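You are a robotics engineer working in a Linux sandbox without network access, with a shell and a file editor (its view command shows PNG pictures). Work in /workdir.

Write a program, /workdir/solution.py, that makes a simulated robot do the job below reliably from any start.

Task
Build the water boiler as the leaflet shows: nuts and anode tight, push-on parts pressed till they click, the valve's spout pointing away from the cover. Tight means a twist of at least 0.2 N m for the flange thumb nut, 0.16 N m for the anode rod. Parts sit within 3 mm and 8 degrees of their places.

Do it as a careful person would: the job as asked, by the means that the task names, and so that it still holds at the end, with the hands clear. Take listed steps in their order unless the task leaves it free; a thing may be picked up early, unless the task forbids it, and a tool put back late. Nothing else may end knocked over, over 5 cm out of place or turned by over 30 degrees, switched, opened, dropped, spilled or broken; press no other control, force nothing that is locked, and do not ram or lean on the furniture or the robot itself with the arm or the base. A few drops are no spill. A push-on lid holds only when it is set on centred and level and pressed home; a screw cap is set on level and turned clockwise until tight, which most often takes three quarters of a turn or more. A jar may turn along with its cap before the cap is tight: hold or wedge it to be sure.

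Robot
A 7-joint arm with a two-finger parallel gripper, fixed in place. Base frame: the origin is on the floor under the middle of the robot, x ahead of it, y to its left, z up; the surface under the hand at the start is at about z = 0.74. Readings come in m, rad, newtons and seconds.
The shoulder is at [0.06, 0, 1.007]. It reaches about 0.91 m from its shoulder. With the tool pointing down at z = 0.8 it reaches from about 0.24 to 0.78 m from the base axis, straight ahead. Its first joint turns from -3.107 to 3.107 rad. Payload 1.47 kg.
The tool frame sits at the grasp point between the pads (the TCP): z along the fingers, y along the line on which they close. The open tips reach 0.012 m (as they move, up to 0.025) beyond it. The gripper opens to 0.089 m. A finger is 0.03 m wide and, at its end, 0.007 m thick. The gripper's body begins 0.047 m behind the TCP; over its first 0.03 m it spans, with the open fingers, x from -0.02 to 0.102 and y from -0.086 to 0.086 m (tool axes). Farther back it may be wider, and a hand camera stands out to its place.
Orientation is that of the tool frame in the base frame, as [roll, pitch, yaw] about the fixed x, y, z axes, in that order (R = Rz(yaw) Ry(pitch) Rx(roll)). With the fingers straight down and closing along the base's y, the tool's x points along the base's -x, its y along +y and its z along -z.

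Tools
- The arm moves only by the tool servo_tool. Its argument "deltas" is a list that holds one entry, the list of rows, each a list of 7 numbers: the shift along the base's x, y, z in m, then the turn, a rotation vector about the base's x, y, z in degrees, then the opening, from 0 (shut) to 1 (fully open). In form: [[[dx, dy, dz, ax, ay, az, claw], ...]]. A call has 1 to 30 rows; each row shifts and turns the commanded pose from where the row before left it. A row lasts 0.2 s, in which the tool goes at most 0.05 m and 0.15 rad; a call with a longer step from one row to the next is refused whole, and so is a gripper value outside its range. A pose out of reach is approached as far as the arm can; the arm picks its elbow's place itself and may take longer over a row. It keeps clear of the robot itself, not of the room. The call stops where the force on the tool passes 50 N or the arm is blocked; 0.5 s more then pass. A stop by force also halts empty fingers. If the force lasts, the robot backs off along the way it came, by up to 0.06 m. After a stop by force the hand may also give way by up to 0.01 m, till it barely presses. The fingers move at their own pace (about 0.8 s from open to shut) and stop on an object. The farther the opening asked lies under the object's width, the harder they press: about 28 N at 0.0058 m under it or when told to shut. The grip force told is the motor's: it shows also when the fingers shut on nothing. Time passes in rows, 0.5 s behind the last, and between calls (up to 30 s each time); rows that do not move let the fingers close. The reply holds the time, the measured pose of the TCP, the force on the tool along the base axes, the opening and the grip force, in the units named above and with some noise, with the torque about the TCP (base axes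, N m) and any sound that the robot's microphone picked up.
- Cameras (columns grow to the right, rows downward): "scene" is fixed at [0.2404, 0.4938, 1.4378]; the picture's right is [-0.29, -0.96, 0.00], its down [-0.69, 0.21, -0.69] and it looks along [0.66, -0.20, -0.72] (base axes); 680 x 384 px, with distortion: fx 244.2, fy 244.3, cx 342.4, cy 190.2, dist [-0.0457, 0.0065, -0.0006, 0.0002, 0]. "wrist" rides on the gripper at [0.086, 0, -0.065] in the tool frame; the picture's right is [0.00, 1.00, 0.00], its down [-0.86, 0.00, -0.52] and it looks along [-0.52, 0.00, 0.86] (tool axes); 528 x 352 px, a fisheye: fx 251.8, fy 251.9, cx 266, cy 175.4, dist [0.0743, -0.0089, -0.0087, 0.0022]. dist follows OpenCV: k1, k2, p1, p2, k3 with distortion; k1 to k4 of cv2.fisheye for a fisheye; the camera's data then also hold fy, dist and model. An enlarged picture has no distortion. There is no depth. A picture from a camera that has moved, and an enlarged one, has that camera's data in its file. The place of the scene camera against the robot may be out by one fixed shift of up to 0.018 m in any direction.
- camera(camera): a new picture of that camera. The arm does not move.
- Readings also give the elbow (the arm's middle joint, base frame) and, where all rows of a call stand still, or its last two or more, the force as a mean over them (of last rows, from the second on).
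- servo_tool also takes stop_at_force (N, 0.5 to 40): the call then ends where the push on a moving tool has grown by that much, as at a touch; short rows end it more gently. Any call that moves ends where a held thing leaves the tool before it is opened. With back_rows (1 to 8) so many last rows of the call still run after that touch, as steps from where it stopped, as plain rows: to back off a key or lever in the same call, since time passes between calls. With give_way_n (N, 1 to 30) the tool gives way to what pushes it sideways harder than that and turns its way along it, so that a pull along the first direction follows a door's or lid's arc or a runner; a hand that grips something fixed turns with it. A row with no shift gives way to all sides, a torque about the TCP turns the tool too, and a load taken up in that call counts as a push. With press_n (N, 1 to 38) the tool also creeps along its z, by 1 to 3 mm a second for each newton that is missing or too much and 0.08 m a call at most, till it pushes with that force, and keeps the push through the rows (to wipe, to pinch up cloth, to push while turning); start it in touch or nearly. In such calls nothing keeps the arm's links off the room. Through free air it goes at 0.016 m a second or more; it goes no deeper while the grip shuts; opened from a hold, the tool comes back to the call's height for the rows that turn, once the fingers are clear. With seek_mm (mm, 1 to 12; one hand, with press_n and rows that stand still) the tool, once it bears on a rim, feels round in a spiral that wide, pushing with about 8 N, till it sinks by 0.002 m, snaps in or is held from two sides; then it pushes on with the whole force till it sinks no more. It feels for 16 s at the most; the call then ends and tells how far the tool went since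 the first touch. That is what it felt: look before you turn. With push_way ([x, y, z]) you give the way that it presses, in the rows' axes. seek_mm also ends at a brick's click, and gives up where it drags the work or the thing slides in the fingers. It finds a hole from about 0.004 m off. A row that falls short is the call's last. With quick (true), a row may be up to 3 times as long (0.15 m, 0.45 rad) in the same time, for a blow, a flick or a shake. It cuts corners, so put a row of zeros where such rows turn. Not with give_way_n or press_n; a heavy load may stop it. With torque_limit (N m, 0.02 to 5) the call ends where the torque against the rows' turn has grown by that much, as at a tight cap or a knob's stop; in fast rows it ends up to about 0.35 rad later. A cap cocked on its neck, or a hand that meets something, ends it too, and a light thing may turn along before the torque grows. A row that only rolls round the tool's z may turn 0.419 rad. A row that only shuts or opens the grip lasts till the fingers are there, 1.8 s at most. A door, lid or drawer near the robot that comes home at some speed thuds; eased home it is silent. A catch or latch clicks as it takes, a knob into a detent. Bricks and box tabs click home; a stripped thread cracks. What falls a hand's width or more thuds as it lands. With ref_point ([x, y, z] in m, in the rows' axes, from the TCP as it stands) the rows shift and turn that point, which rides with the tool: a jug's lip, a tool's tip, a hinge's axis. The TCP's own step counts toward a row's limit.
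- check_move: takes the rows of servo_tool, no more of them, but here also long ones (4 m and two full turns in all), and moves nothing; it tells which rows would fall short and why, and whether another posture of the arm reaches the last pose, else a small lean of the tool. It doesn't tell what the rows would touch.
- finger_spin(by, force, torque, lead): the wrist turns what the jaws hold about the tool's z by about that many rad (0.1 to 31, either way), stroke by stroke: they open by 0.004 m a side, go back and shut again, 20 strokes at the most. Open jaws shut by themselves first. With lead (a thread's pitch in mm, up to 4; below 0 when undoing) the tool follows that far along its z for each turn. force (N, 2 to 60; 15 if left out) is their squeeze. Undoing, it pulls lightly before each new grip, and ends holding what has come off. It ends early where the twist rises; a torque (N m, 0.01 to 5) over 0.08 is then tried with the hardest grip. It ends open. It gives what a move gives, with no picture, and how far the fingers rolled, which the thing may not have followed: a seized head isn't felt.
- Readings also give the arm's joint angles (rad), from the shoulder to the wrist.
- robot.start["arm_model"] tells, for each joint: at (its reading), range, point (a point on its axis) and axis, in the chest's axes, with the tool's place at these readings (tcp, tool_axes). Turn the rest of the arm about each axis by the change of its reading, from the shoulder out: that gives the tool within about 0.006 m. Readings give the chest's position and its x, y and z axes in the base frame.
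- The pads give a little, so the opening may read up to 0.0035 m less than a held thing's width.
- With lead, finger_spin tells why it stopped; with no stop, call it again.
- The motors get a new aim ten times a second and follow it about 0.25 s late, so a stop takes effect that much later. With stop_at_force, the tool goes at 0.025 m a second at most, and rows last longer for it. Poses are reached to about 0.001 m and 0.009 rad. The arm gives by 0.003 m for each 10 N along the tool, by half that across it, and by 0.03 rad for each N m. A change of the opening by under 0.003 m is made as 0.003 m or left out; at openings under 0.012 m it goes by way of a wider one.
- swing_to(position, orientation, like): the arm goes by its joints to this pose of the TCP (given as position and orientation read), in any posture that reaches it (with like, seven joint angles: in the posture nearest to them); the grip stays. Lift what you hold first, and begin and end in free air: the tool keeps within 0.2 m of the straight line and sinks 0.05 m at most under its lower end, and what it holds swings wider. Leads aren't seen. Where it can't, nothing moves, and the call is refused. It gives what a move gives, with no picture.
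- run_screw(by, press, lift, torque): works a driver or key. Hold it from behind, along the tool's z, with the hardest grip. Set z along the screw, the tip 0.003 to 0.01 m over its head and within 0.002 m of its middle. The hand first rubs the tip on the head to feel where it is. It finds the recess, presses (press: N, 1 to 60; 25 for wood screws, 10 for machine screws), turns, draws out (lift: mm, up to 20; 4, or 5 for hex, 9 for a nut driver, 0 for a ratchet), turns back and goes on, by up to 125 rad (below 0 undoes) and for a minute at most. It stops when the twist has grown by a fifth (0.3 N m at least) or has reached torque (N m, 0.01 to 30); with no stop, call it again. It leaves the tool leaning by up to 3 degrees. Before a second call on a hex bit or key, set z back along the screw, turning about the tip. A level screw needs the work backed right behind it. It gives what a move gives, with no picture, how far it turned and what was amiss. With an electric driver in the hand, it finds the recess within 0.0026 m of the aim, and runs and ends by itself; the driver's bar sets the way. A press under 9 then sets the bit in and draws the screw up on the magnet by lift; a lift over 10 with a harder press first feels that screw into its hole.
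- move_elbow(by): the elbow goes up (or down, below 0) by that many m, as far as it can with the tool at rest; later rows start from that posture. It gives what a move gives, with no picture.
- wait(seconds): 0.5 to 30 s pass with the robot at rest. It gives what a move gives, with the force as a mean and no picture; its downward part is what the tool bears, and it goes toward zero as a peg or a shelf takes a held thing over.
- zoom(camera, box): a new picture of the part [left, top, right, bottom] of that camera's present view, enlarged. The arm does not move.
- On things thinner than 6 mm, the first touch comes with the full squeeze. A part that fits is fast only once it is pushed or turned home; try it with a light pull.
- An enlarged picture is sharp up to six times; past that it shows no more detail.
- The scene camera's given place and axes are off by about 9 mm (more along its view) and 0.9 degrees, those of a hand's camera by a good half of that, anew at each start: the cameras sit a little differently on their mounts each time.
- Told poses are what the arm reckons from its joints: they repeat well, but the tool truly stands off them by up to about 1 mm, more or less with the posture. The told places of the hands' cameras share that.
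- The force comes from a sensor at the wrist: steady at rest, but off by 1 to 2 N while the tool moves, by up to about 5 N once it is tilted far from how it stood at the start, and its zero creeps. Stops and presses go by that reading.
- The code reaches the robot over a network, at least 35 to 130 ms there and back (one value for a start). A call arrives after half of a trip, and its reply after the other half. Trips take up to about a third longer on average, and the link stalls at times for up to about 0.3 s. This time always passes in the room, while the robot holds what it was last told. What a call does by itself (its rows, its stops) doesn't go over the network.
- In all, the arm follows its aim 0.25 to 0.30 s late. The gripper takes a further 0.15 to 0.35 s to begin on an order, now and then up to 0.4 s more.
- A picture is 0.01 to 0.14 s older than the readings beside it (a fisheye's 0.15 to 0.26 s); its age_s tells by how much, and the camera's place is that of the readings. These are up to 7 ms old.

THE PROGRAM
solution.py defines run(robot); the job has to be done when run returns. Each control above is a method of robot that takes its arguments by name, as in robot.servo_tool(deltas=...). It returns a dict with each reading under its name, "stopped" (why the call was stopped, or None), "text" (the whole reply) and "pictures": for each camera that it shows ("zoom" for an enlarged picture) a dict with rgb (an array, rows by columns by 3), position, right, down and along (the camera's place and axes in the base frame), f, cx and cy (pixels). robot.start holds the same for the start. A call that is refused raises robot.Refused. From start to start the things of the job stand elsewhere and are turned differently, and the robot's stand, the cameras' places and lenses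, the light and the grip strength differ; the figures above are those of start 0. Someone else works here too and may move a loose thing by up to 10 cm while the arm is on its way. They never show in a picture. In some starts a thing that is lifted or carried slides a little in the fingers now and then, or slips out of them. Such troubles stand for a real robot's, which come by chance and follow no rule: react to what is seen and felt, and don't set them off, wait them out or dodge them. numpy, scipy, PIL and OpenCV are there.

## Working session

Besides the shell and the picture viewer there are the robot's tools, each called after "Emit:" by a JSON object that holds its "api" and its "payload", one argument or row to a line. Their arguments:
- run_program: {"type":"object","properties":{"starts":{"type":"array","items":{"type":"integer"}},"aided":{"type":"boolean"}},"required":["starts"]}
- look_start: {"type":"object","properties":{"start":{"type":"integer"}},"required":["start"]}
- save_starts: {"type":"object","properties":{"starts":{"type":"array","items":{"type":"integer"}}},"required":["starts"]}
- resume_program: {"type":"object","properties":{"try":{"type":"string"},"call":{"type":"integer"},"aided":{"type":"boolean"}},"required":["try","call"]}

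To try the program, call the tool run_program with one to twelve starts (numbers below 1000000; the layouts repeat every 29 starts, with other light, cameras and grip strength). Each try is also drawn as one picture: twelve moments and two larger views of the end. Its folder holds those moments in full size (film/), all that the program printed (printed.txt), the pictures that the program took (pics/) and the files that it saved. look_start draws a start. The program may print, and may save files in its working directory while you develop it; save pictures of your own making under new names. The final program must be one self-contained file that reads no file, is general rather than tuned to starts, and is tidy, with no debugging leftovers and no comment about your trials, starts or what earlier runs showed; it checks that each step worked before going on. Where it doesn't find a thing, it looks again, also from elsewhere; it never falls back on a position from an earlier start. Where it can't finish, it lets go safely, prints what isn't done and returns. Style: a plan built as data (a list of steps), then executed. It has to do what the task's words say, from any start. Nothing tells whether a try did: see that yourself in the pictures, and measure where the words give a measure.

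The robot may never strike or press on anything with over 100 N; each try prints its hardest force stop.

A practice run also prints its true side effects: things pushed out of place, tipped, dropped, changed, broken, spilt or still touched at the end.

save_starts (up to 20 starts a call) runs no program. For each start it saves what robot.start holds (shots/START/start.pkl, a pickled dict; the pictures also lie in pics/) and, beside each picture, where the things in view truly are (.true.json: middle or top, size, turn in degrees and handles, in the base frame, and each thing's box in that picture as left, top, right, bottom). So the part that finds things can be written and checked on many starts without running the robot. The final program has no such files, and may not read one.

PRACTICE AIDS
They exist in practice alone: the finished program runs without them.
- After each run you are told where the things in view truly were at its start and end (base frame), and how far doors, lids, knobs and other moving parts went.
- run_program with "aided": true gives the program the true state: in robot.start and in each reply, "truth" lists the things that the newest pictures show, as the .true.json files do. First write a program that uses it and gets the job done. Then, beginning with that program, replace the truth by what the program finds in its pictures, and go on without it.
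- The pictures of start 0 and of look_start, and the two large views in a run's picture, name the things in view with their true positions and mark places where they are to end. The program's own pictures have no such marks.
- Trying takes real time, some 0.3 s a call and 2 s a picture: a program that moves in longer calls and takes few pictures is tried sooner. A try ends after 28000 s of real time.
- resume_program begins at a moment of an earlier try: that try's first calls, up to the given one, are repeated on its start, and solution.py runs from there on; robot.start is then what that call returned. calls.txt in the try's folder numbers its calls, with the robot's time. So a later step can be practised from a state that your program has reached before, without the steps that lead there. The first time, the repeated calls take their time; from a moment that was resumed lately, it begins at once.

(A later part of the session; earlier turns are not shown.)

```bash
cd /workdir && cat src/65_scene.py src/70_plan.py src/75_pilot.py
```

```text
# ---------------------------------------------------------------- what is where

STOCK = {"tank": 1, "leaflet": 1, "cover": 1, "element": 1, "rack": 1, "stand": 1, "thermostat": 1, "blue collar": 1,
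         "red collar": 1, "anode cap": 1, "anode": 1, "valve": 1, "gasket": 1, "knob": 1, "pipe cap": 1, "lamp": 1,
         "bush": 4, "nut": 4}
PARTS = set(STOCK) - {"tank", "leaflet", "rack", "stand"}
PEGS = {"anode", "thermostat", "lamp"}
SURE, FAIR = 0.7, 0.48


def is_toppled(kind, pose):
    return kind not in PEGS | {"valve"} and tilt(pose) > 20 * DEG


@dataclass(eq=False)
class Thing:
    """Something on the table. While its trust is zero it is lost, and its pose is where it was last seen."""
    kind: str
    shape: Shape
    pose: np.ndarray = None
    trust: float = 0.0
    misses: list = field(default_factory=list)   # tool poses at which taking it has failed

    @property
    def middle(self):
        return apply(self.pose, self.shape.middle)

    @property
    def skin(self):
        return apply(self.pose, self.shape.skin)


@functools.lru_cache(maxsize=100)
def top_of(shape, pose_numbers):
    """The cells under a posed shape, and its heights there."""
    pose = np.reshape(pose_numbers, (4, 4))
    cells = cell_of(apply(pose, shape.skin))
    window = tuple(slice(low, high + 1) for low, high in zip(cells.min(0), cells.max(0)))
    cells = np.moveaxis(np.mgrid[window], 0, -1)
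    return window, shape.from_above(pose, place_of(cells.reshape(-1, 2)))[0].reshape(cells.shape[:2])


class Relief:
    """The heights of all that the hand has to keep clear of, cell by cell."""

    def __init__(self, ground, solids):
        self.heights, self.widened = ground.copy(), {}
        for shape, pose in solids:
            window, heights = top_of(shape, tuple(pose.flat))
            self.heights[window] = np.maximum(self.heights[window], np.rint(heights / MM))

    def room(self, points, margin):
        """How high each point is over all that lies within margin mm of it sideways."""
        if margin not in self.widened:
            size = 2 * round(margin * MM / CELL) + 1
            self.widened[margin] = cv2.dilate(self.heights, cv2.getStructuringElement(cv2.MORPH_ELLIPSE, (size, size)))
        cells = cell_of(points)
        return points[..., 2] - self.widened[margin][cells[..., 0], cells[..., 1]] * MM

    def crowding(self, tool, opening):
        """A cost that is 0 where the hand has ample room and grows to infinity where it would touch."""
        hand, cost = hand_at(opening), 0.0
        for points, gap, margins in ((hand.fingers, 1.8 * MM, (8, 6, 4, 2)), (hand.rest, 5 * MM, (16, 10, 6, 4))):
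            points = apply(tool, points)
            cost += next((c for c, m in zip((0, 0.3, 0.8, 2), margins) if self.room(points, m).min() > gap), np.inf)
        return cost

    def hides(self, point, eye):
        way = eye - point
        return self.room(point + np.outer(np.arange(0.02, norm(way), 0.005), unit(way)), 2).min() < 0


class Scene:
    """The table and the things on it."""

    def __init__(self, shoulder):
        self.shoulder = shoulder
        self.things = [Thing(kind, SHAPES[kind]) for kind, count in STOCK.items() for _ in range(count)]
        self.tank = self.things[0]
        self.inland, self.area, self.ground = None, np.ones(GRID, bool), np.full(GRID, TABLE_Z / MM + 280, np.int16)

    def set_table(self, corners):
        """Takes all that lies beyond the table's far sides as wall, and the robot's column as a post."""
        table = cells_inside(corners)
        self.inland, self.area = distance_to_zero(table), distance_to_zero(1 - table) < 0.03
        sides = np.roll(corners, -1, axis=0) - corners
        front = np.abs(((self.shoulder[:2] - corners) * unit(sides)[:, ::-1] * [1, -1]).sum(1)).argmin()
        opened = np.roll(corners, -front, axis=0)
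        opened[:2] += unit(opened[1] - opened[2])
        self.ground = np.where(cells_inside(opened), TABLE_Z / MM, 1500).astype(np.int16)
        cv2.circle(self.ground, tuple(map(int, cell_of(self.shoulder)[::-1])), round(0.085 / CELL), 1150, -1)

    def of_kind(self, kind):
        return [thing for thing in self.things if thing.kind == kind]

    def solids(self, *but, lost=False):
        return [(t.shape, t.pose) for t in self.things if t.pose is not None and t not in but and (t.trust or lost)]

    def relief(self, *but):
        return Relief(self.ground, self.solids(*but, lost=True))

    def floors(self, high):
        """The levels that a thing may lie on, each with its area."""
        found = [(TABLE_Z, self.area)]
        if high:
            heights = Relief(self.ground, [(self.tank.shape, self.tank.pose)]).heights
            levels, counts = np.unique(heights[heights > self.ground], return_counts=True)
            found += [(z * MM, distance_to_zero(heights != z) < 0.015) for z in levels[counts * CELL ** 2 > 0.005]]
        return found

    def is_taken(self, thing, pose):
        """Whether a known thing fills much of the space that this thing would need."""
        core = apply(pose, thing.shape.middle + 0.8 * (thing.shape.skin[::3] - thing.shape.middle))
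        return any((other.shape.distance(other.pose, core) < -MM).mean() > 0.25
                   for other in self.things if other.trust and {thing.kind, other.kind} != {"element", "stand"})

    def offers(self, view, floors, thing, count):
        """Poses at which the pictures show a lost thing, each with its trust, the likeliest first."""
        guesses = [guess for rest in RESTS[thing.kind] for floor, area in floors
                   for guess in view.guesses(thing, rest, floor, area, count)]
        slack, best = 3 + min(thing.shape.reach / MM / 20, 7), max([0] + [score for score, _ in guesses])
        fits = [measure(view.pictures, thing, pose, self.solids(), slack) for score, pose in guesses if score > 0.45 * best]
        return sorted(fits, key=lambda fit: 0.2 * is_toppled(thing.kind, fit[0]) - fit[1])

    def search(self, pictures, high=False):
        """Looks for the lost things in pictures taken from above; the surest finds are booked first."""
        view, floors, offers = TopView(pictures), self.floors(high), {}
        for shape, pose in self.solids():
            view.explain(shape, pose)
        for choosy, kind in itertools.product((True, False), STOCK):
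            lost = [thing for thing in self.of_kind(kind) if not thing.trust]
            key = kind, len(self.solids())
            if lost and key not in offers:
                offers[key] = self.offers(view, floors if kind in PARTS else floors[:1], lost[0], len(lost) + 2)
            for pose, trust in offers.get(key, []):
                doubtful = SHAPES[kind].reach < 0.08 and (trust < SURE or is_toppled(kind, pose))
                misled = sum(norm(miss[:2, 3] - pose[:2, 3]) < 0.03 for thing in lost for miss in thing.misses) > 1
                if lost and trust > (SURE if misled else FAIR) and not (choosy and doubtful) and not self.is_taken(lost[0], pose):
                    lost.sort(key=lambda t: 1 if t.pose is None else norm(t.pose[:3, 3] - pose[:3, 3]))
                    thing = lost.pop(0)
                    thing.pose, thing.trust = pose, trust
                    view.explain(thing.shape, pose)

    def refresh(self, picture):
        """Checks the things in a picture from above, and looks for those that have gone."""
        gone = []
        for thing in self.things:
            if thing.trust and picture.sees(thing.skin[::7], self.solids(thing)).mean() > 0.75:
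                pose, trust = measure([picture], thing, thing.pose, self.solids(thing), 3)
                if trust < max(0.4, 0.7 * thing.trust):
                    gone.append(thing)
                elif thing.shape.reach < 0.1 or norm(pose[:3, 3] - thing.pose[:3, 3]) > 5 * MM:
                    thing.pose = pose
        for thing in gone:
            thing.trust = 0.0
        self.search([picture])

    def free_spots(self, thing):
        """Places on the table that are easy to reach and have room all round, the best first."""
        rise = self.relief(thing).heights * MM - TABLE_Z
        room = np.minimum.reduce([distance_to_zero(rise < 0.003), distance_to_zero(rise < 0.05) - 0.035, self.inland - 0.03])
        cells = np.argwhere(room[::10, ::10] > 0.7 * thing.shape.reach + 0.005) * 10
        places = place_of(cells)
        cost = (np.maximum(thing.shape.reach + 0.05 - room[tuple(cells.T)], 0) * 10 + norm(places - thing.middle[:2])
                + np.maximum(np.abs(norm(places - self.shoulder[:2]) - 0.5) - 0.08, 0) * 6)
        spots = []
        for place in places[np.argsort(cost)[:700]]:
            if all(norm(place - spot) > 0.1 for spot in spots):
                spots.append(place)
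        return spots[:8]


# ---------------------------------------------------------------- the plan

@dataclass(frozen=True)
class Step:
    """A part and its place on the tank. Heights are those of the part's foot over the tank's, in mm."""
    part: str
    place: tuple
    entry: float      # where the part first meets what takes it
    loose: float      # how far it slides without being fastened
    home: float       # where it ends
    fastening: str = "lay"
    torque: float = 0.0   # N m
    pitch: float = 0.0    # mm
    turns: int = 24       # how many turns about its axis are as good as each other

    def pose(self, height, yaw=0.0):
        return at(*self.place, height) @ turn(z=yaw)

    def has_entered(self, height):
        return height < self.loose + min(5, (self.entry - self.loose) / 2)


PLAN = [
    Step("gasket", FLANGE, 106, 100, 100),
    Step("element", FLANGE, 113, 43, 43, turns=4),
    *[Step("bush", stud, 144, 116, 116) for stud in STUDS],
    *[Step("nut", stud, 144, 135, 128, "screw", torque=0.3, pitch=1.25) for stud in STUDS],
    Step("anode", ANODE_BOSS, 107, 44, 33.5, "screw", torque=0.25, pitch=1.75),
    Step("thermostat", FLANGE, 137.5, 54.5, 53.5, "click"),
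    Step("anode cap", ANODE_BOSS, 122.5, 101, 100, "click"),
    Step("cover", FLANGE, 191, 101, 100, "click", turns=4),
    Step("lamp", LAMP_HOLDER, 110, 101, 100.5, "click"),
    Step("knob", FLANGE, 191, 180, 179, "click"),
    Step("blue collar", COLD_PIPE, 134, 101, 100, "click"),
    Step("red collar", HOT_PIPE, 134, 101, 100, "click"),
    Step("pipe cap", HOT_PIPE, 134, 118, 114, "click"),
    Step("valve", COLD_PIPE, 134, 118, 114, "click", turns=1),
]
HOVER = 22   # mm over the entry, where a part and its place are measured

# The solids that a part is held by, if not its first one.
HANDLES = {"element": [2], "anode": [1], "thermostat": [1], "cover": [1], "lamp": [1], "valve": [0, 1]}
# Height and opening at which the finger tips press on parts that have something standing in their middle.
PRESS_SPOTS = {"thermostat": (0.105, 0.015), "cover": (0.078, 0.02), "blue collar": (0.011, 0.025), "red collar": (0.011, 0.025)}
EITHER_WAY_UP = {"gasket", "bush", "blue collar", "red collar"}


# ---------------------------------------------------------------- choosing a grasp

APPROACH, RELEASE_GAP = 0.06, 0.009
PAD_SPOTS = np.array(list(itertools.product((0, 4, -4, 8, -8, 11, -11, 14, -14), (*np.arange(-10.5, 8), 9, 11, 14)))) * MM


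@dataclass
class Grasp:
    cost: float
    grip: np.ndarray     # the part's pose in the tool frame
    target: np.ndarray   # where the part is let go
    width: float
    opening: float


def pinches(kind, pose):
    """The ways to pinch a part: the line of closing, the width, and points that the pads may bear on, 1 mm apart."""
    shape, axis = SHAPES[kind], pose[:3, 2]
    across = unit(np.cross(UP, axis)) if abs(axis[2]) < 0.99 else pose[:3, 0]
    ring = np.array([np.cos(a) * across + np.sin(a) * np.cross(axis, across) for a in np.arange(36) * 10 * DEG])
    for solid in (shape.solids[k] for k in HANDLES.get(kind, [0])):
        line = apply(pose, np.outer(np.arange(solid.low + MM / 2, solid.high, MM), UP))
        yield from ((way, 2 * solid.radius, line) for way in ring if abs(way[2]) < 0.51)
        for low, high in {(solid.low, solid.high), (0.0, 2 * shape.middle[2])}:
            if abs(axis[2]) < 0.3 and high - low < 0.07:
                radius = 0.9 * (solid.radius if low else min(s.radius for s in shape.solids[:2]))
                for skew in (0, 10, -10, 20, -20) if kind == "lamp" and not low else (0,):
                    way = apply(turn(z=skew * DEG), axis)
                    width = np.ptp(apply(pose, shape.skin) @ way) if skew else high - low
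                    yield from ((side * way, width, apply(pose, (low + high) / 2 * UP) + radius * ring) for side in (-1, 1))


class GraspPlanner:
    """Finds a grasp with which the hand can both take a thing and let it go at one of the targets."""

    def __init__(self, arm, relief, thing, targets, slant=(-50, 60), headroom=APPROACH):
        """slant holds the least and most lean of the tool at a target, in degrees; below zero the camera is on
        the low side. headroom is the height from which the tool has to come straight down there."""
        self.arm, self.relief, self.thing, self.targets = arm, relief, thing, targets
        self.slant, self.headroom = np.array(slant) * DEG, max(headroom, APPROACH)
        self.strains = {}

    def strain(self, tool, headroom):
        """A cost for the arm's posture at a pose that it comes to from straight above."""
        key = (headroom, *np.rint(tool[:3, 3] / 0.01), *np.rint(tool[:3, 1:3].ravel() * 20))
        if key not in self.strains:
            solve, self.strains[key] = self.arm.kinematics.solve, np.inf
            low = solve(tool)
            if low is not None and self.relief.room(self.arm.kinematics.forearm(low), 16).min(initial=1) > 0.01:
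                high = solve(shift(z=headroom) @ tool)
                if high is not None and np.abs(high - low).max() < 1.2:
                    self.strains[key] = (1.5 * (solve(shift(z=max(TABLE_Z + 0.19 - tool[2, 3], 0)) @ tool) is None)
                                         + 0.05 * low[6] ** 2 + Kinematics.TWIST @ low ** 2
                                         + 2 * max(0.9 - low[3], low[3] - 2.7, abs(low[6]) - 2.6, -0.5 - low[5], 0))
        return self.strains[key]

    def cost_at(self, part, grip, opening, headroom=APPROACH):
        tool = part @ inverse(grip)
        cost = self.relief.crowding(tool, opening)
        if np.isfinite(cost):
            eye = apply(tool, self.arm.mount[:3, 3]) + 0.05 * UP
            cost += self.strain(tool, headroom) + self.relief.hides(apply(tool, 0.02 * UP), eye)
        return cost

    def best_target(self, grip, width):
        """The lowest cost of letting go with a grip, and the target that has it."""
        costs = [self.cost_at(target, grip, width + RELEASE_GAP, self.headroom) + 0.002 * k for k, target in enumerate(self.targets)]
        return min(costs), self.targets[np.argmin(costs)]

    def attitudes(self):
        """The tool's turns that are worth trying, each with a first cost."""
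        for closing, width, bearing in pinches(self.thing.kind, self.thing.pose):
            down = unit(closing * closing[2] - UP)
            for lean in np.r_[-60:61:10, -15:16:10] * DEG:
                tool = pose_of(bearing.mean(0), np.column_stack([np.cross(closing, down), closing, down])) @ turn(y=lean)
                there = self.targets[0] @ inverse(self.thing.pose) @ tool
                slant = np.arctan2(there[2, 0], -there[2, 2])
                if self.slant[0] - DEG < slant < self.slant[1] + DEG and abs(there[2, 1]) < 0.55:
                    endwise = abs(closing @ self.thing.pose[:3, 2])
                    missed = sum(norm(turn_between(miss, tool)) < 30 * DEG for miss in self.thing.misses)
                    cost = lean ** 2 + 2.5 * abs(slant) + 6 * closing[2] ** 2 + endwise * (31 - 30 * endwise) + 2 * missed
                    yield cost, tool, width, bearing

    def grips(self, attitude, width, bearing):
        """Grips in one attitude, by where on the pads the part is held, each with a cost; the firmest first."""
        thing, tips = self.thing, np.vstack([hand_at(width).tips, hand_at(width + 0.008).tips])
        origins = np.c_[-PAD_SPOTS[:, 0], np.zeros(len(PAD_SPOTS)), PAD_SPOTS[:, 1] - tip_depth(width)]
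        on_pad = apply(inverse(attitude), bearing) - origins[:, None]
        inset = np.minimum(15 * MM - np.abs(on_pad[..., 0]), tip_depth(width) - on_pad[..., 2])
        firmness = np.clip(inset / (4 * MM), 0, 1).sum(1)
        tips = apply(attitude, tips + origins[:, None])
        shut, wide = thing.shape.distance(thing.pose, tips).reshape(len(tips), 2, -1).min(2).T
        good = (firmness > 1.5) & (shut > -0.6 * MM) & (wide > 1.8 * MM)
        for move in (np.eye(4), self.targets[0] @ inverse(thing.pose)):
            good &= self.relief.room(apply(move, tips), 2).min(1) > 1.8 * MM
        costs = 8 / np.clip(firmness, 0.1, 14) + (PAD_SPOTS[:, 0] / 0.014) ** 2 + 0.1 * np.abs(PAD_SPOTS[:, 1]) / 0.014
        good = [k for k in np.argsort(costs) if good[k]]
        columns = [[k for k in good if PAD_SPOTS[k, 0] == x] for x in set(PAD_SPOTS[good, 0])]
        for k in sorted((k for column in columns for k in column[:7:3]), key=costs.__getitem__):
            yield costs[k], inverse(attitude @ shift(*origins[k])) @ thing.pose

    def spares_part(self, grip, width, opening):
        """Whether the hand meets the part with nothing but its pads."""
        shape, shut, wide = self.thing.shape, hand_at(width), hand_at(opening)
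        above = (grip @ inverse(self.thing.pose))[:3, 2]
        passing = np.vstack([wide.fingers[::3] + lift * above for lift in (0, 0.012, 0.025)])
        return (shape.distance(grip, shut.fingers).min() > -0.6 * MM and shape.distance(grip, passing).min() > 1.8 * MM
                and shape.distance(grip, np.vstack([shut.rest, wide.rest])).min() > 4 * MM)

    def best(self):
        best, found = None, 0
        for first_cost, attitude, width, bearing in sorted(self.attitudes(), key=lambda option: option[0]):
            if best and (first_cost + 0.6 > best.cost or found > 40):
                break
            for grip_cost, grip in self.grips(attitude, width, bearing):
                taking, opening = min((self.cost_at(self.thing.pose, grip, width + gap) + extra, width + gap)
                                      for gap, extra in ((0.016, 0), (0.008, 0.6)))
                cost = first_cost + grip_cost + taking
                if cost >= (best.cost if best else np.inf) or not self.spares_part(grip, width, opening):
                    continue
                leaving, target = self.best_target(grip, width)
                if np.isfinite(leaving):
                    found += 1
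                    if not best or cost + leaving < best.cost:
                        best = Grasp(cost + leaving, grip, target, width, opening)
                    break
        return best


# ---------------------------------------------------------------- moving about and looking

TILE_BOX, TILE_LEAN = [146, 0, 386, 240], 18.5 * DEG
SURVEY = [(0.38, (-50, -14, 22, 58, 94)), (0.6, (100, 75, 50, 25, 0, -25, -50)), (0.76, (-40, -14, 12, 38, 64, 90))]
CALIBRATION_VIEWS = [(-140, 0, 0.24), (-50, 0, 0.22), (0, 25, 0.27), (50, 0, 0.22), (140, 0, 0.24)]


class Pilot:
    """Takes the hand and what it holds from place to place, clear of the scene, and looks round."""

    def __init__(self, robot):
        self.arm = Arm(robot)
        self.scene = Scene(self.arm.kinematics.shoulder)
        self.held = self.grip = self.span = None   # the part in the fingers, its pose in the tool frame, its width

    def on_table(self, radius, angle):
        return np.r_[self.scene.shoulder[:2], TABLE_Z] + radius * level(angle)

    def polar(self, point):
        way = point[:2] - self.scene.shoulder[:2]
        return norm(way), heading(way)

    def route(self, goal, joints, bulge, relief):
        """Poses on the way to the goal and their cost. A held part is kept low, so that it cannot fall far."""
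        arm, hand = self.arm, hand_at(max(self.arm.width, self.arm.opening))
        cargo = apply(self.grip, self.held.shape.skin) if self.held else hand.tips
        body, stride = np.vstack([hand.fingers[::5], hand.rest, cargo]), 0.02 if self.held else 0.035
        rough = np.array([apply(arm.kinematics.forward(q)[0], body[::40]) for q in np.linspace(arm.joints, joints, 9)])
        shares = np.linspace(0, 1, 2 + int(norm(np.diff(rough, axis=0)).sum(0).max() / stride))
        poses, heights = [], []
        for share in shares:
            between = arm.joints + share * (joints - arm.joints)
            pose = arm.kinematics.forward(between)[0] if share else arm.aim
            aside = bulge * np.sin(np.pi * share) * level(self.polar(pose[:3, 3])[1])
            poses.append(shift(*aside) @ pose)
            points = np.vstack([apply(pose, body), arm.kinematics.forearm(between)]) + aside
            lift = max((0.014 if self.held else 0.025) - relief.room(points, 20).min(), TABLE_Z + 0.045 - points[:, 2].min())
            heights.append(pose[2, 3] + (lift if self.held and 0 < share < 1 else max(lift, 0)))
        apart = np.abs(np.subtract.outer(*[np.arange(len(shares))] * 2))
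        heights = (np.array(heights) - np.maximum(apart - 1, 0) * 1.2 * stride).max(1)
        poses = [shift(z=height - pose[2, 3]) @ pose for pose, height in zip(poses, heights)]
        wrists = np.array([apply(pose, WRIST) - self.scene.shoulder for pose in poses])
        excess = np.maximum(norm(wrists[:, :2]) - 0.076 - np.sqrt(np.maximum(0.646 ** 2 - wrists[:, 2] ** 2, 0)), 0)
        poses = [shift(*-over * level(heading(wrist))) @ pose for pose, wrist, over in zip(poses, wrists, excess)]
        return poses, heights.mean() + 0.3 * abs(bulge) + 5 * excess.max()

    def travel(self, goal):
        """Goes straight up as far as needed, over what is in the way, and straight down to the goal."""
        arm, joints, relief = self.arm, self.arm.kinematics.solve(goal, 0), self.scene.relief(self.held)
        if joints is None:
            raise Trouble("a pose is out of reach")
        poses, cost = min((self.route(goal, joints, bulge, relief) for bulge in (0, -0.1, 0.1, -0.2)), key=lambda route: route[1])
        if cost > 1.45:
            raise Trouble("no free way was found")
        for leg in ([poses[0]], poses[1:], [goal]):
            if len(leg) > 1 or norm(leg[0] - arm.aim).max() > MM:
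                self.glide(*leg, step=0.03 if self.held else 0.045, rest=0)

    def glide(self, *poses, **options):
        """A move through free air, which has to end at its goal with the held part still there."""
        arm = self.arm
        for _ in range(3):
            done = arm.move(*poses, **options)
            self.check_hold()
            if done:
                return
            if arm.stopped and "left the tool" not in arm.stopped:
                break
            poses = poses[np.argmin([norm(pose - arm.pose).sum() for pose in poses]):]
        raise Trouble(f"the arm did not get where it was going ({arm.stopped})")

    def rise(self, height):
        self.glide(shift(z=height) @ self.arm.aim, step=0.015)

    def check_hold(self):
        arm, thing = self.arm, self.held
        if thing and arm.reply["finger_force"] < (0.8 if thing.kind == "gasket" else 6):
            thing.pose = standing_at(*apply(arm.pose @ self.grip, thing.shape.middle)[:2]) @ resting(thing.shape, RESTS[thing.kind][0])
            thing.trust, self.held = 0.0, None
            raise Trouble(f"the {thing.kind} is not in the fingers")

    def view_from_above(self, point, height=0.36, farthest=0.76, aside=(0, 0, 0)):
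        """A picture of the table round a point, or None if the camera cannot get there."""
        arm, relief, (radius, angle) = self.arm, self.scene.relief(), self.polar(point)
        arm.opening = FULL_OPENING
        for outward, yaw in itertools.product((0, 0.07, -0.07, -0.15), (0, 60, -60, 120, -120)):
            eye = self.on_table(np.clip(radius, 0.3, farthest) + outward, angle) + height * UP + aside
            attitude = turn(*swing_onto(-UP, self.on_table(radius, angle) - eye)) @ hand_down(angle + yaw * DEG, TILE_LEAN)
            tool = shift(*eye) @ attitude @ shift(*-arm.mount[:3, 3])
            joints = arm.kinematics.solve(tool)
            if joints is not None and joints[1] > -0.8 and relief.room(apply(tool, hand_at(FULL_OPENING).rest), 20).min() > 0.02:
                self.travel(tool)
                if np.abs(joints - arm.joints).max() > 0.2:
                    arm.swing(tool, joints)
                arm.rows([STILL])
                return arm.enlarge(TILE_BOX)
        return None

    def sweep(self, turned=0.0, **options):
        """Pictures of all of the table that is in reach."""
        points = [self.on_table(radius, angle * DEG + turned) for radius, angles in SURVEY for angle in angles]
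        points = [p for p in points if self.scene.area[tuple(cell_of(ball(p, 0.1)).T)].any()]
        return [picture for picture in (self.view_from_above(p, 0.42, **options) for p in points) if picture]

    def calibrate(self, pictures):
        """Finds the tank roughly, looks at it from all sides and learns from that where the camera sits."""
        arm, scene, view = self.arm, self.scene, TopView(pictures)
        scene.set_table(table_outline(view))
        for thing in (scene.tank, *scene.of_kind("leaflet")):
            guesses = view.guesses(thing, UPRIGHT, TABLE_Z, scene.area, 3)
            fits = [fit_shape([max(pictures, key=lambda p: p.sees(apply(pose, thing.shape.skin[::9])).sum())],
                              thing.shape, pose, (14, 14, 8, 0, 0, 4)) + (score,) for score, pose in guesses]
            if fits:
                thing.pose = max(fits, key=lambda fit: fit[1] * fit[2])[0]
                thing.pose[2, 3] = TABLE_Z
                view.explain(thing.shape, thing.pose)
        if scene.tank.pose is None:
            raise Trouble("the tank was not seen")
        centre, relief, views = apply(scene.tank.pose, 0.11 * UP), scene.relief(), []
        for yaw, lean, far in CALIBRATION_VIEWS:
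            tool = shift(*centre) @ hand_down(self.polar(centre)[1] + yaw * DEG, lean * DEG) @ shift(*-apply(arm.mount, [0, -0.2 * far, far]))
            if arm.kinematics.solve(tool) is not None and relief.room(apply(tool, hand_at(FULL_OPENING).rest), 30).min() > 0.02:
                self.travel(tool)
                arm.rows([STILL])
                views.append(arm.enlarge([116, 0, 416, 300]))
        mount, pose, trust = fit_mount(views, scene.tank.shape, scene.tank.pose, arm.told_mount) if len(views) > 2 else (None, None, 0)
        if trust < 0.55:
            raise Trouble("the tank could not be measured")
        arm.mount, scene.tank.pose, scene.tank.trust = mount, pose, trust

    def survey(self, turned=0.0):
        """Finds the table and all that stands on it."""
        pictures = self.sweep(turned, farthest=0.6)
        self.arm.tint = self.arm.tint + table_tint(pictures)
        for picture in pictures:
            picture.tint = np.float32(self.arm.tint)
        self.calibrate(pictures)
        for picture in pictures:
            picture.remount(self.arm.mount)
        self.scene.set_table(table_outline(TopView(pictures)))
        self.scene.search(pictures)
        (element,), (stand,) = self.scene.of_kind("element"), self.scene.of_kind("stand")
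        if element.trust and not stand.trust:
            stand.pose = standing_at(*element.pose[:2, 3], yaw=heading(element.pose[:3, 0]))

    def locate(self, thing):
        """Looks at a thing from above; if it has gone, looks round about and then all over the table."""
        scene = self.scene
        if thing.pose is not None:
            if thing.trust < SURE or is_toppled(thing.kind, thing.pose):
                thing.trust = 0.0
            last = thing.middle
            ways = [level(self.polar(last)[1] + angle * DEG) for angle in (45, 135, 225, 315)]
            views = [(last, 0)] + [(last + 0.06 * way, 0.08 * way) for way in ways] + [(last + 0.22 * way, 0) for way in ways]
            for point, aside in views:
                picture = self.view_from_above(point, aside=aside)
                if picture:
                    scene.refresh(picture)
                    if not thing.trust:
                        scene.search([picture], high=True)
                if thing.trust:
                    return
        scene.search(self.sweep(12 * DEG), high=True)
        if not thing.trust:
            raise Trouble(f"the {thing.kind} was not found")
```

```bash
cd /workdir && cat src/80_build.py; cat ex/hook.py ex/devrun.py ex/r1.py mk.sh tr.sh lg.sh
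```

```text
# ---------------------------------------------------------------- taking and setting down

SQUEEZE, GASKET_SQUEEZE = 0.008, 0.015
SQUEEZED_GASKET = Shape(tube("black", 21.5, 28.9, 0, 12, np.diag([1, 0.745, 1, 1])))
EASY = 7   # the cost above which a part is rather moved first than taken as it lies


class Handler(Pilot):
    """Takes things, watches how they sit in the fingers, and moves them about on the table."""

    def take(self, thing, grasp):
        arm, scene = self.arm, self.scene
        thing.misses.append(thing.pose @ inverse(grasp.grip))
        arm.opening = grasp.opening
        self.travel(shift(z=APPROACH) @ thing.pose @ inverse(grasp.grip))
        arm.weigh()
        picture = arm.look(ball(thing.middle, 1.1 * thing.shape.reach + 0.008))
        if picture.sees(thing.skin[::7], scene.solids(thing)).mean() > 0.4:
            seen, trust = measure([picture], thing, thing.pose, scene.solids(thing), 4)
            if trust < 0.35:
                thing.trust = 0.0
                raise Trouble(f"the {thing.kind} is no longer where it was")
            pads = apply(inverse(grasp.grip), 0.018 * UP)
            slide = (apply(seen, pads) - apply(thing.pose, pads)) * [1, 1, 0]
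            thing.pose = shift(*slide) @ turn_about(apply(thing.pose, pads), turn_between(thing.pose, seen) * UP) @ thing.pose
        tool = thing.pose @ inverse(grasp.grip)
        self.glide(shift(z=0.045) @ tool, rest=0)
        if not arm.move(tool, step=0.005, stop_at_force=7) and arm.pose[2, 3] - tool[2, 3] > 2 * MM:
            raise Trouble(f"the fingers met something on the way to the {thing.kind}")
        arm.fingers(grasp.width - (GASKET_SQUEEZE if thing.kind == "gasket" else SQUEEZE))
        arm.rows([STILL])
        if arm.reply["finger_force"] < 0.8 or (thing.kind != "gasket" and abs(arm.width + MM - grasp.width) > 3.5 * MM):
            arm.fingers(max(grasp.opening, arm.width + RELEASE_GAP))
            raise Trouble(f"the fingers did not close on the {thing.kind} as they should")
        self.held, self.grip, self.span = thing, inverse(arm.pose) @ thing.pose, grasp.width
        self.grip[1, 3] = grasp.grip[1, 3]
        if not arm.move(shift(z=0.01) @ arm.aim, step=0.005, rest=0, stop_at_force=10):
            self.check_hold()
            if "force" in (arm.stopped or ""):
                self.release()
                raise Trouble(f"the {thing.kind} is stuck")
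        thing.misses.pop()

    def held_solid(self):
        """The held part's shape and its pose in the tool frame."""
        if self.held.kind == "gasket" and self.span > 0.03:
            return SQUEEZED_GASKET, self.grip @ turn(z=heading(self.grip[1, :3]) - np.pi / 2)
        return self.held.shape, self.grip

    def look_at_held(self, *also):
        """Sees how the part sits in the fingers, as it may have slid or swung; the picture holds other points too."""
        arm, (shape, grip) = self.arm, self.held_solid()
        arm.weigh()
        self.check_hold()
        picture = arm.look(np.vstack([apply(arm.pose @ grip, ball(shape.middle, shape.reach + 0.008)), *also]))
        axes, others = turn(z=heading(picture.tool[:3, 1]) - np.pi / 2), self.scene.solids(self.held)
        pads = UP * apply(inverse(grip), 0.018 * UP)
        # One picture tells distance poorly, so short parts are taken to slide downward only.
        ahead = 1.0 if self.held.kind in ("anode", "thermostat", "element", "cover", "valve") else 0.02
        tries = [(0, (1.5 * ahead, 1, 2.5, 0.5, 3 * ahead, 3)), (0, (4 * ahead, 1, 7, 0.5, 9, 5))]
        tries += [(swing, (4 * ahead, 1, 5, 0.5, 9, 3)) for swing in (-20, 20, -40, 40, -60, -80)]
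        best, change = -1.0, np.eye(4)
        for swing, play in tries:
            guess = picture.tool @ turn_about(apply(grip, pads), (0, swing * DEG, 0)) @ grip
            seen, share = fit_shape([picture], shape, guess, play, axes, others, pads)
            if share > best + (0.25 if swing else 0.12):
                best, change = share, inverse(picture.tool) @ seen @ inverse(grip)
            if best > 0.7:
                break
        self.grip = change @ self.grip
        return picture

    def release(self):
        arm, thing = self.arm, self.held
        arm.relax()
        thing.pose, self.held = arm.pose @ self.grip, None
        arm.fingers(self.span + RELEASE_GAP)

    def lower(self, depth, force=5):
        """Goes down by up to depth, till something is touched."""
        self.arm.move(shift(z=-depth) @ self.arm.aim, step=0.005, rest=0, free=False, stop_at_force=force)
        self.check_hold()

    def set_down(self, target):
        thing = self.held
        self.travel(shift(z=0.025) @ target @ inverse(self.grip))
        self.look_at_held()
        self.glide(shift(z=0.01) @ target @ inverse(self.grip), rest=0)
        self.lower(min(0.02, apply(self.arm.pose, hand_at(self.span).tips)[:, 2].min() - TABLE_Z - MM), 4)
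        self.release()
        thing.pose = shift(z=TABLE_Z - apply(target, thing.shape.skin)[:, 2].min()) @ target
        self.rise(0.05)

    def resting_places(self, thing):
        """Lists of poses on the table to which a thing might be moved, the most useful first."""
        spots, spins = self.scene.free_spots(thing), np.arange(0, 360, 30) * DEG
        if thing.kind not in PEGS:
            for drop, spot in itertools.product((0, 0.008, 0.016), spots[:4]):
                yield [standing_at(*spot, TABLE_Z + drop, yaw) for yaw in spins]
            if tilt(thing.pose) < 20 * DEG:
                return
        lying = lying_frame(thing.pose).T @ pose_of(rotation=thing.pose[:3, :3]) if abs(thing.pose[2, 2]) < 0.7 else turn(y=np.pi / 2)
        lying = shift(*-apply(lying, thing.shape.middle)[:2], -apply(lying, thing.shape.skin)[:, 2].min()) @ lying
        judge = GraspPlanner(self.arm, self.scene.relief(thing), thing, [])
        head = thing.shape.solids[HANDLES.get(thing.kind, [0])[-1]]
        from_head = inverse(shift(*apply(lying, head.high * UP) + 0.03 * UP) @ hand_down(np.pi, 50 * DEG)) @ lying
        poses = [[standing_at(*spot, yaw=yaw) @ lying for yaw in spins] for spot in spots]
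        costs = np.array([[judge.cost_at(pose, from_head, 0.05) + 0.1 * k for pose in row] for k, row in enumerate(poses)])
        for row in sorted(range(len(spots)), key=lambda row: costs[row].min()):
            yield [poses[row][k] for k in np.argsort(costs[row]) if costs[row, k] <= costs[row].min() + 0.7]

    def restage(self, thing):
        """Moves a thing to a free spot where it is easier to take; returns False if it cannot be taken."""
        relief = self.scene.relief(thing)
        if GraspPlanner(self.arm, relief, thing, [thing.pose], (-60, 60)).best():
            for targets in self.resting_places(thing):
                grasp = GraspPlanner(self.arm, relief, thing, targets).best()
                if grasp:
                    self.take(thing, grasp)
                    self.set_down(grasp.target)
                    return True
        return False

    def put_aside(self):
        """Sets the held part down on the table in any way that its grip allows."""
        thing, relief = self.held, self.scene.relief(self.held)
        for targets in [*self.resting_places(thing), [thing.pose]]:
            raised = [shift(z=0.003) @ target for target in targets]
            cost, target = GraspPlanner(self.arm, relief, thing, raised).best_target(self.grip, self.span)
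            if np.isfinite(cost):
                return self.set_down(shift(z=-0.003) @ target)
        raise Trouble(f"no place was found for the {thing.kind}")

    def recover(self):
        """Gets the hand clear and empty after a trouble."""
        for _ in range(3):
            try:
                self.arm.move(shift(z=0.04) @ self.arm.aim, step=0.01, stop_at_force=15)
                self.check_hold()
                return self.held and self.put_aside()
            except Trouble as trouble:
                print(f"While getting clear: {trouble}.")
        if self.held:
            self.arm.move(shift(z=-0.3) @ self.arm.aim, step=0.01, free=False, stop_at_force=5)
            self.release()
            self.arm.move(shift(z=0.06) @ self.arm.aim)


# ---------------------------------------------------------------- building

ATTEMPTS = 8
HARDEST_PRESS = 41


class Builder(Handler):
    """Carries out the steps of the plan."""

    def planner(self, step, thing):
        targets = [self.scene.tank.pose @ step.pose(step.loose, 2 * np.pi * k / step.turns) for k in range(step.turns)]
        slant = (-50 if step.part in PEGS else -20, 20)
        return GraspPlanner(self.arm, self.scene.relief(thing), thing, targets, slant, (step.entry + HOVER - step.loose) * MM)

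    def fetch(self, step, thing):
        """Takes the part in a way that it can be put in its place; returns its pose there."""
        scene, moved_away, restaged = self.scene, [thing], 0
        while True:
            self.locate(thing)
            if thing.kind in EITHER_WAY_UP and thing.pose[:3, 2] @ (UP - level(self.polar(thing.middle)[1]) / 2) < 0:
                thing.pose = thing.pose @ turn_about(thing.shape.middle, (np.pi, 0, 0))
            grasp = self.planner(step, thing).best()
            if (grasp.cost > EASY and not restaged if grasp else restaged < 4) and self.restage(thing):
                restaged += 1
            elif grasp:
                self.take(thing, grasp)
                return grasp.target
            else:
                gaps = {t: t.shape.distance(t.pose, thing.skin).min() - (t.skin[:, 2].max() - TABLE_Z) / 2
                        for t in scene.things if t.trust and t.kind in PARTS and t not in moved_away}
                moved_away.append(next((t for t in sorted(gaps, key=gaps.get) if gaps[t] < 0.035 and self.restage(t)), None))
                if not moved_away[-1]:
                    raise Trouble(f"no way was found to take the {step.part}")

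    def clear_round_tank(self, step):
        """Moves the parts that the hand could no longer get at once this step is done."""
        scene, tank = self.scene, self.scene.tank
        coming = SHAPES[step.part], tank.pose @ step.pose(step.home)
        for thing in scene.things:
            if thing.trust and thing.kind in PARTS - {step.part} and norm(thing.middle[:2] - coming[1][:2, 3]) < 0.2:
                relief = Relief(scene.ground, [coming, *scene.solids(thing, lost=True)])
                if not GraspPlanner(self.arm, relief, thing, [thing.pose], (-30, 30)).best():
                    self.locate(thing)
                    self.restage(thing)

    def look_at_tank(self, step, others):
        """The tank's pose as seen from where the hand is; the scene follows if it has been pushed a little."""
        tank, mouth = self.scene.tank, step.pose(step.entry)[:3, 3]
        picture = self.arm.look(ball(apply(tank.pose, mouth * [1, 1, 0] + 0.11 * UP), 0.11))
        fits = [fit_shape([picture], tank.shape, tank.pose, play, None, others, mouth)
                for play in ((2, 2, 1, 0.1, 0.1, 0.3), (9, 9, 1, 0.1, 0.1, 3))]
        pose, share = fits[fits[1][1] > fits[0][1] + 0.05]
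        if share < 0.4:
            tank.trust = 0.0
            raise Trouble("the tank is no longer where it was")
        if norm(apply(pose, tank.shape.skin) - tank.skin).max() > 3.5 * MM:
            tank.pose = standing_at(*pose[:2, 3], tank.pose[2, 3], heading(pose[:3, 0]))
        return pose

    def sight(self, step):
        """Measures the held part and what takes it in one picture; returns the tank's pose to go by."""
        tank = self.scene.tank
        picture = self.look_at_held(ball((tank.pose @ step.pose(step.entry - 10))[:3, 3], 0.04))
        shape, grip = self.held_solid()
        others = [(shape, picture.tool @ grip)]
        pose = self.look_at_tank(step, others)
        socket = [s for s in tank.shape.solids if norm(s.place[:2, 3] / MM - step.place) < 1]
        others.append((Shape(*[s for s in tank.shape.solids if s not in socket]), pose))
        return fit_shape([picture], Shape(*socket), pose, (0.8, 0.8, 0, 0, 0, 0), picture.camera, others)[0]

    def insert(self, step, target):
        """Lowers the held part into its place, feeling for the way where it catches."""
        arm, tank = self.arm, self.scene.tank.pose

        def tool(height):
            return tank @ step.pose(height, yaw) @ inverse(self.grip)

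        def foot():
            return (inverse(tank) @ arm.pose @ self.grip)[2, 3] / MM

        yaw = self.turn_on_tank(step, target)
        for _ in range(4):
            self.travel(tool(step.entry + HOVER))
            before, tank = self.grip, self.sight(step)
            if norm(turn_between(before, self.grip)) > 7 * DEG:
                cost, target = self.planner(step, self.held).best_target(self.grip, self.span)
                if not np.isfinite(cost):
                    raise Trouble(f"the {step.part} has swung in the fingers")
                yaw = self.turn_on_tank(step, target)
                continue
            self.glide(tool(step.entry + 12), tool(step.entry + 4), step=0.01)
            for _ in range(3):
                self.lower((foot() - step.home + 4) * MM)
                caught = foot()
                if step.has_entered(caught):
                    return
                arm.rows([STILL] * 10, press_n=8, seek_mm=3, push_way=[0, 0, -1])
                arm.relax()
                self.check_hold()
                if caught - foot() < 1.5:
                    break
            self.rise((step.entry + HOVER - foot()) * MM)
        raise Trouble(f"the {step.part} did not go into its place")

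    def turn_on_tank(self, step, pose):
        """The allowed turn of a part about its axis that is nearest to its pose."""
        pitch = 2 * np.pi / step.turns
        return pitch * round(heading((inverse(self.scene.tank.pose) @ pose)[:3, 0]) / pitch)

    def has_clicked(self):
        return "snap" in self.arm.heard or "click" in self.arm.heard

    def press(self):
        """Presses straight down, harder and harder, till the part clicks or slides in the fingers."""
        arm, start = self.arm, self.arm.pose[2, 3]
        for _ in range(20):
            if self.has_clicked() or arm.push[2] > HARDEST_PRESS or start - arm.pose[2, 3] > (4 if self.held else 12) * MM:
                break
            arm.nudge(np.r_[(arm.push * GIVE)[:2], -np.clip((HARDEST_PRESS - arm.push[2]) / 5, 1.3, 2.5) * MM])
        arm.relax()

    def come_over(self, thing, height, opening):
        """Brings the tool over a part in its place; returns its pose with the tips that high over the part's foot."""
        arm, relief = self.arm, self.scene.relief(thing)
        tips, outward = apply(thing.pose, height * UP), self.polar(thing.middle)[1]
        tools = [shift(*tips) @ hand_down(outward + yaw * DEG) @ shift(z=-tip_depth(opening)) for yaw in range(-150, 151, 15)]
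        tools.sort(key=lambda tool: min(relief.crowding(tool, opening), 9) + 0.3 * norm(turn_between(arm.pose, tool)))
        tool = next((tool for tool in tools if arm.kinematics.solve(shift(z=0.04) @ tool) is not None), None)
        if tool is None:
            raise Trouble(f"the {thing.kind} is out of reach")
        arm.fingers(opening)
        self.travel(shift(z=0.04) @ tool)
        arm.weigh()
        return tool

    def inspect(self, step, thing, height):
        """Looks at a part in its place, where it should be at this height; returns how high it is seen to be."""
        tank, yaw = self.scene.tank, self.turn_on_tank(step, thing.pose)
        seat = self.look_at_tank(step, [(thing.shape, thing.pose)])
        picture, others = self.arm.look(ball(thing.middle, thing.shape.reach + 0.025)), [(tank.shape, seat)]
        axes = turn(z=heading(thing.middle - picture.eye))
        pose, share = fit_shape([picture], thing.shape, seat @ step.pose(height, yaw), (0.02, 1, 5, 2, 2, 4), axes, others)
        thing.pose = seat @ step.pose(height, yaw)
        return (inverse(seat) @ pose)[2, 3] / MM, tilt(pose), share, colour_match([picture], thing.shape, pose, others)

    def screw(self, step, thing):
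        arm, head = self.arm, thing.shape.solids[HANDLES.get(thing.kind, [0])[0]]
        tool = self.come_over(thing, head.high - 0.009, 2 * head.radius + 0.012)
        arm.move(tool, step=0.005, stop_at_force=7)
        for _ in range(6):
            arm.call("finger_spin", by=31, lead=step.pitch, torque=step.torque)
            arm.lose_aim()
            arm.opening = arm.width
            if arm.width < 2 * head.radius:
                raise Trouble(f"the {step.part} is not on its thread")
            if "rose to the torque" in (arm.stopped or ""):
                return
        raise Trouble(f"the {step.part} did not get tight")

    def press_home(self, step, thing):
        height, opening = PRESS_SPOTS.get(thing.kind, (2 * thing.shape.middle[2], 0.0))
        self.come_over(thing, height, opening)
        self.lower(0.05)
        self.press()
        if not self.has_clicked():
            raise Trouble(f"the {step.part} did not click")

    def is_on_place(self, step, thing):
        """Looks whether a part that was last seen near its place sits there; one that is caught there can be taken again."""
        tank = self.scene.tank
        if thing.pose is None or norm((inverse(tank.pose) @ thing.pose)[:2, 3] / MM - step.place) > 20:
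            return False
        yaw, thing.trust = self.turn_on_tank(step, thing.pose), 0.0
        thing.pose = tank.pose @ step.pose(step.entry, yaw)
        self.come_over(thing, 2 * thing.shape.middle[2], FULL_OPENING)
        seat = self.look_at_tank(step, [(thing.shape, thing.pose)])
        picture = self.arm.look(ball((seat @ step.pose(step.entry))[:3, 3], thing.shape.reach + 0.035))
        others, axes = [(tank.shape, seat)], turn(z=heading(thing.middle - picture.eye))
        for height in np.linspace(step.home, step.entry, 6):
            pose, share = fit_shape([picture], thing.shape, seat @ step.pose(height, yaw), (0.1, 2, 5, 5, 5, 6), axes, others)
            trust = share * np.sqrt(min(1, colour_match([picture], thing.shape, pose, others) / 0.6))
            if trust > max(FAIR, thing.trust):
                thing.pose, thing.trust = pose, trust
        return bool(thing.trust) and step.has_entered((inverse(seat) @ thing.pose)[2, 3] / MM) and tilt(thing.pose) < 8 * DEG

    def attempt(self, step, thing):
        arm, scene = self.arm, self.scene
        if not scene.tank.trust:
            self.locate(scene.tank)
        if not self.is_on_place(step, thing):
            if step.part == "cover":
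                self.clear_round_tank(step)
            target = self.fetch(step, thing)
            arm.heard = ""
            self.insert(step, target)
            if step.fastening == "click" and tilt(arm.pose) > 155 * DEG:
                self.press()
            self.release()
            self.rise(0.04)
        if step.fastening == "screw":
            self.screw(step, thing)
            self.rise(0.045)
        elif step.fastening == "click" and not self.has_clicked():
            self.press_home(step, thing)
            self.rise(0.03)
        arm.fingers(max(arm.opening, 0.05))
        self.inspect(step, thing, step.home)
        scene.things.remove(thing)
        scene.tank.shape = scene.tank.shape.joined(thing.shape, step.pose(step.home, self.turn_on_tank(step, thing.pose)))

    def persist(self, name, action):
        """Repeats an action till it goes through without trouble; returns whether it did."""
        for count in range(ATTEMPTS):
            try:
                action(count)
                return True
            except Trouble as trouble:
                print(f"{name}: {trouble}.")
                self.recover()
        return False

    def build(self, step):
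        thing = max(self.scene.of_kind(step.part), key=lambda t: t.trust)
        return self.persist(step.part, lambda _: self.attempt(step, thing))

    def withdraw(self):
        self.arm.move(shift(z=0.05) @ self.arm.aim, stop_at_force=15)


def run(robot):
    builder, steps = Builder(robot), list(PLAN)
    if builder.persist("survey", lambda count: builder.survey(count * 7 * DEG)):
        while steps and builder.build(steps[0]):
            print(f"The {steps.pop(0).part} is in place.")
    builder.withdraw()
    print("Not done: " + ", ".join(step.part for step in steps) if steps else "The boiler is built.")

# ======== dev hooks
import traceback, sys
REC=[]; TRACE=[]; G={}
def _wrap(cls,name,pre=None,post=None):
    f=getattr(cls,name)
    def g(self,*a,**k):
        if pre: pre(self,*a,**k)
        r=f(self,*a,**k)
        if post: post(self,r,*a,**k)
        return r
    setattr(cls,name,g)
def _n(): return G['R'].n
def _kind(shape): return next((k for k,s in SHAPES.items() if s is shape),'tank' if shape.reach>.15 else 'gasket')
def _lean(a): return round(np.arctan2(a[2,0],-a[2,2])/DEG)
_wrap(Arm,'enlarge',post=lambda s,p,b:setattr(p,'n',_n()))
_fit=fit_shape
def fit_shape(pictures,shape,pose,play,axes=None,others=(),pivot=None):
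    out,share=_fit(pictures,shape,pose,play,axes,others,pivot)
    who=[f.name for f in traceback.extract_stack()[-4:-1]]
    if not {'search','offers','refresh','fit_mount','calibrate'}&set(who):
        p=pictures[0]; w=who[-1] if who[-1]!='measure' else who[-2]
        o=Outline(p,shape,out,1,others,count=1500)
        REC.append(dict(n=p.n,who=w,kind=_kind(shape),pose=pose,out=out,share=share,play=play,width=p.width,tool=p.tool,px=np.float32(o.pixels),border=o.border))
        c=shape.middle if pivot is None else pivot
        print(f'   fit[{p.n}] {w} {_kind(shape)} d',((apply(out,c)-apply(pose,c))/MM).round(1),(turn_between(pose,out)/DEG).round(1),round(share,2))
    return out,share
def _truth(kind,near):
    l=[t for t in G['R'].truth if TRUE.get(t['name'])==kind]
    if l:
        t=min(l,key=lambda t:norm(np.array(t['centre'])-near)); return f"truth d{((np.array(t['centre'])-near)/MM).round()} tilt {t['tilt']} yaw {t['yaw']} z {[round(z/MM-740) for z in t['foot_top_z']]}"
    return ''
TRUE={'boiler tank':'tank','flange gasket':'gasket','heating element':'element','insulating bush':'bush','flange thumb nut':'nut','anode cap':'anode cap','terminal cover':'cover','thermostat knob':'knob','red pipe collar':'red collar','blue pipe collar':'blue collar','pipe end cap':'pipe cap','rod thermostat':'thermostat','anode rod':'anode','safety valve':'valve','pilot lens':'lamp'}
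def _take(s,t,g):
    a=t.pose@inverse(g.grip); b=g.target@inverse(g.grip)
    print(f' take[{_n()}] {t.kind} at',t.middle.round(3),'tilt',round(tilt(t.pose)/DEG),'lean',_lean(a),_lean(b),'roll',round(a[2,1],2),'cost',round(g.cost,1),'w',round(g.width/MM,1),round(g.opening/MM,1),'grip',(g.grip[:3,3]/MM).round(1),_truth(t.kind,t.middle))
_wrap(Handler,'take',_take,lambda s,r,t,g:print('   held w',s.arm.width,s.arm.reply['finger_force'],'f',s.arm.force,'q',s.arm.joints.round(2)))
_wrap(Handler,'release',lambda s:print(f'   release[{_n()}] foot',((inverse(s.scene.tank.pose)@s.arm.pose@s.grip)[:3,3]/MM).round(1),'tilt',round(tilt(s.arm.pose@s.grip)/DEG,1),'f',s.arm.force,_truth(s.held.kind,apply(s.arm.pose@s.grip,s.held.shape.middle))))
def _note(s,reply):
    B=G.get('B'); TRACE.append((_n(),reply['time'],s.pose,s.joints,s.force,s.width,reply['finger_force']))
    if B and B.held and (reply['stopped'] or 'heard' in reply['text']): print('      foot',((inverse(B.scene.tank.pose)@s.pose@B.grip)[:3,3]/MM).round(1))
_wrap(Arm,'note',post=lambda s,r,reply:_note(s,reply))
def _dump():
    B=G['B']; pickle.dump(dict(rec=REC,trace=TRACE,mount=B.arm.mount,told=B.arm.told_mount,tint=B.arm.tint,things=[(t.kind,t.pose,t.trust) for t in B.scene.things]),open('rec.pkl','wb'))

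_wrap(Builder,'inspect',post=lambda s,r,step,t,h:print(f'   INSPECT {step.part} dz {r[0]-h:.1f} tilt {r[1]/DEG:.1f} share {r[2]:.2f} colour {r[3]:.2f}',_truth(t.kind,t.middle)))
_wrap(Builder,'is_on_place',post=lambda s,r,step,t:r and print('   IS ON PLACE',t.trust))
_wrap(Arm,'nudge',post=lambda s,r,w:print('      nudge',(w/MM).round(1),'->',s.push.round(1),'z',round(s.pose[2,3]/MM,1)))
def _step(s,step): print(f'=== {step.part} [{_n()}] t',s.arm.reply['time'],'cpu',round(time.process_time()-G['t0'])); _dump()
_wrap(Builder,'build',_step)
_wrap(Builder,'survey',post=lambda s,r,*a:print('survey',' '.join(f'{t.kind}:{t.trust:.2f}' for t in s.scene.things)))
_wrap(Builder,'__init__',post=lambda s,r,robot:G.update(B=s))
_wrap(Trouble,'__init__',lambda s,m:print(f'TROUBLE[{_n()}]',m,[f.name for f in traceback.extract_stack()[-7:-2]]))
_run=run
def run(robot):
    cv2.setNumThreads(1); G['R']=Spy(robot); G['t0']=time.process_time()
    try: _run(G['R'])
    except Exception: print('CRASH',traceback.format_exc()); _print(traceback.format_exc()[-300:])
    _dump()


# ======== dev helpers
import pickle, time, os
_log=open('log.txt','w',buffering=1); _print=print
def print(*a,**k): _print(*a,**k,file=_log)
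class Spy:
    "wraps the robot, counts calls, logs"
    def __init__(s, robot, n=0, start=None):
        s.r=robot; s.n=n; s.start=start or robot.start; s.Refused=robot.Refused; s.truth=robot.start.get('truth',[]); s.verbose=False
    def __getattr__(s,name):
        def f(**k):
            try: r=getattr(s.r,name)(**k)
            except s.Refused as e:
                print(f'  [{s.n}] {name} REFUSED {e}'); raise
            s.n+=1
            if 'truth' in r: s.truth=r['truth']
            known=('time','position','orientation','force','wrist_torque','gripper_width','finger_force','joint angles','elbow','joints allow','chest','mean force')
            extra=[l for l in r['text'].split('\n') if not l.startswith(known)]
            if name not in('zoom','camera','check_move') and (s.verbose or extra or r['stopped']):
                print(f'  [{s.n}] {name}',{a:b for a,b in k.items() if a not in('deltas','like','position','orientation')},'t',r['time'],'p',r['position'],'f',r['force'],'tq',r['wrist_torque'],'w',r['gripper_width'],r['finger_force'],'|',' / '.join(extra),'' if not r['stopped'] or any(r['stopped'] in l for l in extra) else r['stopped'])
            return r
        return f
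np.set_printoptions(precision=4,suppress=True,linewidth=200)
PLAN[:]=[s for s in PLAN if s.part not in('bush','nut') or s.place==STUDS[0]]
#!/bin/bash
cd /workdir; cat src/*.py ex/devrun.py "$@" > solution.py && python3 -m py_compile solution.py
#!/bin/bash
for d in $(ls -d runs/$1_start* | sort -V); do echo "${d#*start}: $(grep -E '^(Not done|The boiler is)' $d/log.txt | cut -c1-50)"; grep -E "^TROUBLE|CRASH|REFUSED|thud|crack|passed 50|over 50|blocked|left the tool" $d/log.txt | sed -e "s/ t [0-9.]* p \[[^]]*\]//" -e "s/ tq \[[^]]*\]//" -e "s/'g', //g" -e "s/'//g" -e "s/build, persist, //; s/persist, //; s/<lambda>, //; s/; the commanded.*//; s/servo_tool//" | cut -c1-170 | awk '{k=$0; sub(/\[[0-9]+\]/,"",k); if(k==p){c++} else {if(c)print "     x" c+1; c=0; print "  " $0}; p=k} END{if(c)print "     x" c+1}' | head -${2:-12}; done
#!/bin/bash
# lg.sh RUN START [from-regex] [to-regex]
sed -e "s/ t [0-9.]* p \[[^]]*\]//" -e "s/ tq \[[^]]*\]//" -e "s/: the force on the tool changed by as much.*/ touch/" -e "s/; the commanded pos.*//" -e "s/np.float64//g" -e "s/, 'push_way': \[0, 0, -1\]//" -e "s/servo_tool/sv/" -e "s/  */ /g" -e "s/the tool went since the first touch/went/" runs/$1_start$2/log.txt | sed -n "/${3:-.}/,/${4:-XXXX}/p" | cut -c1-230
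```

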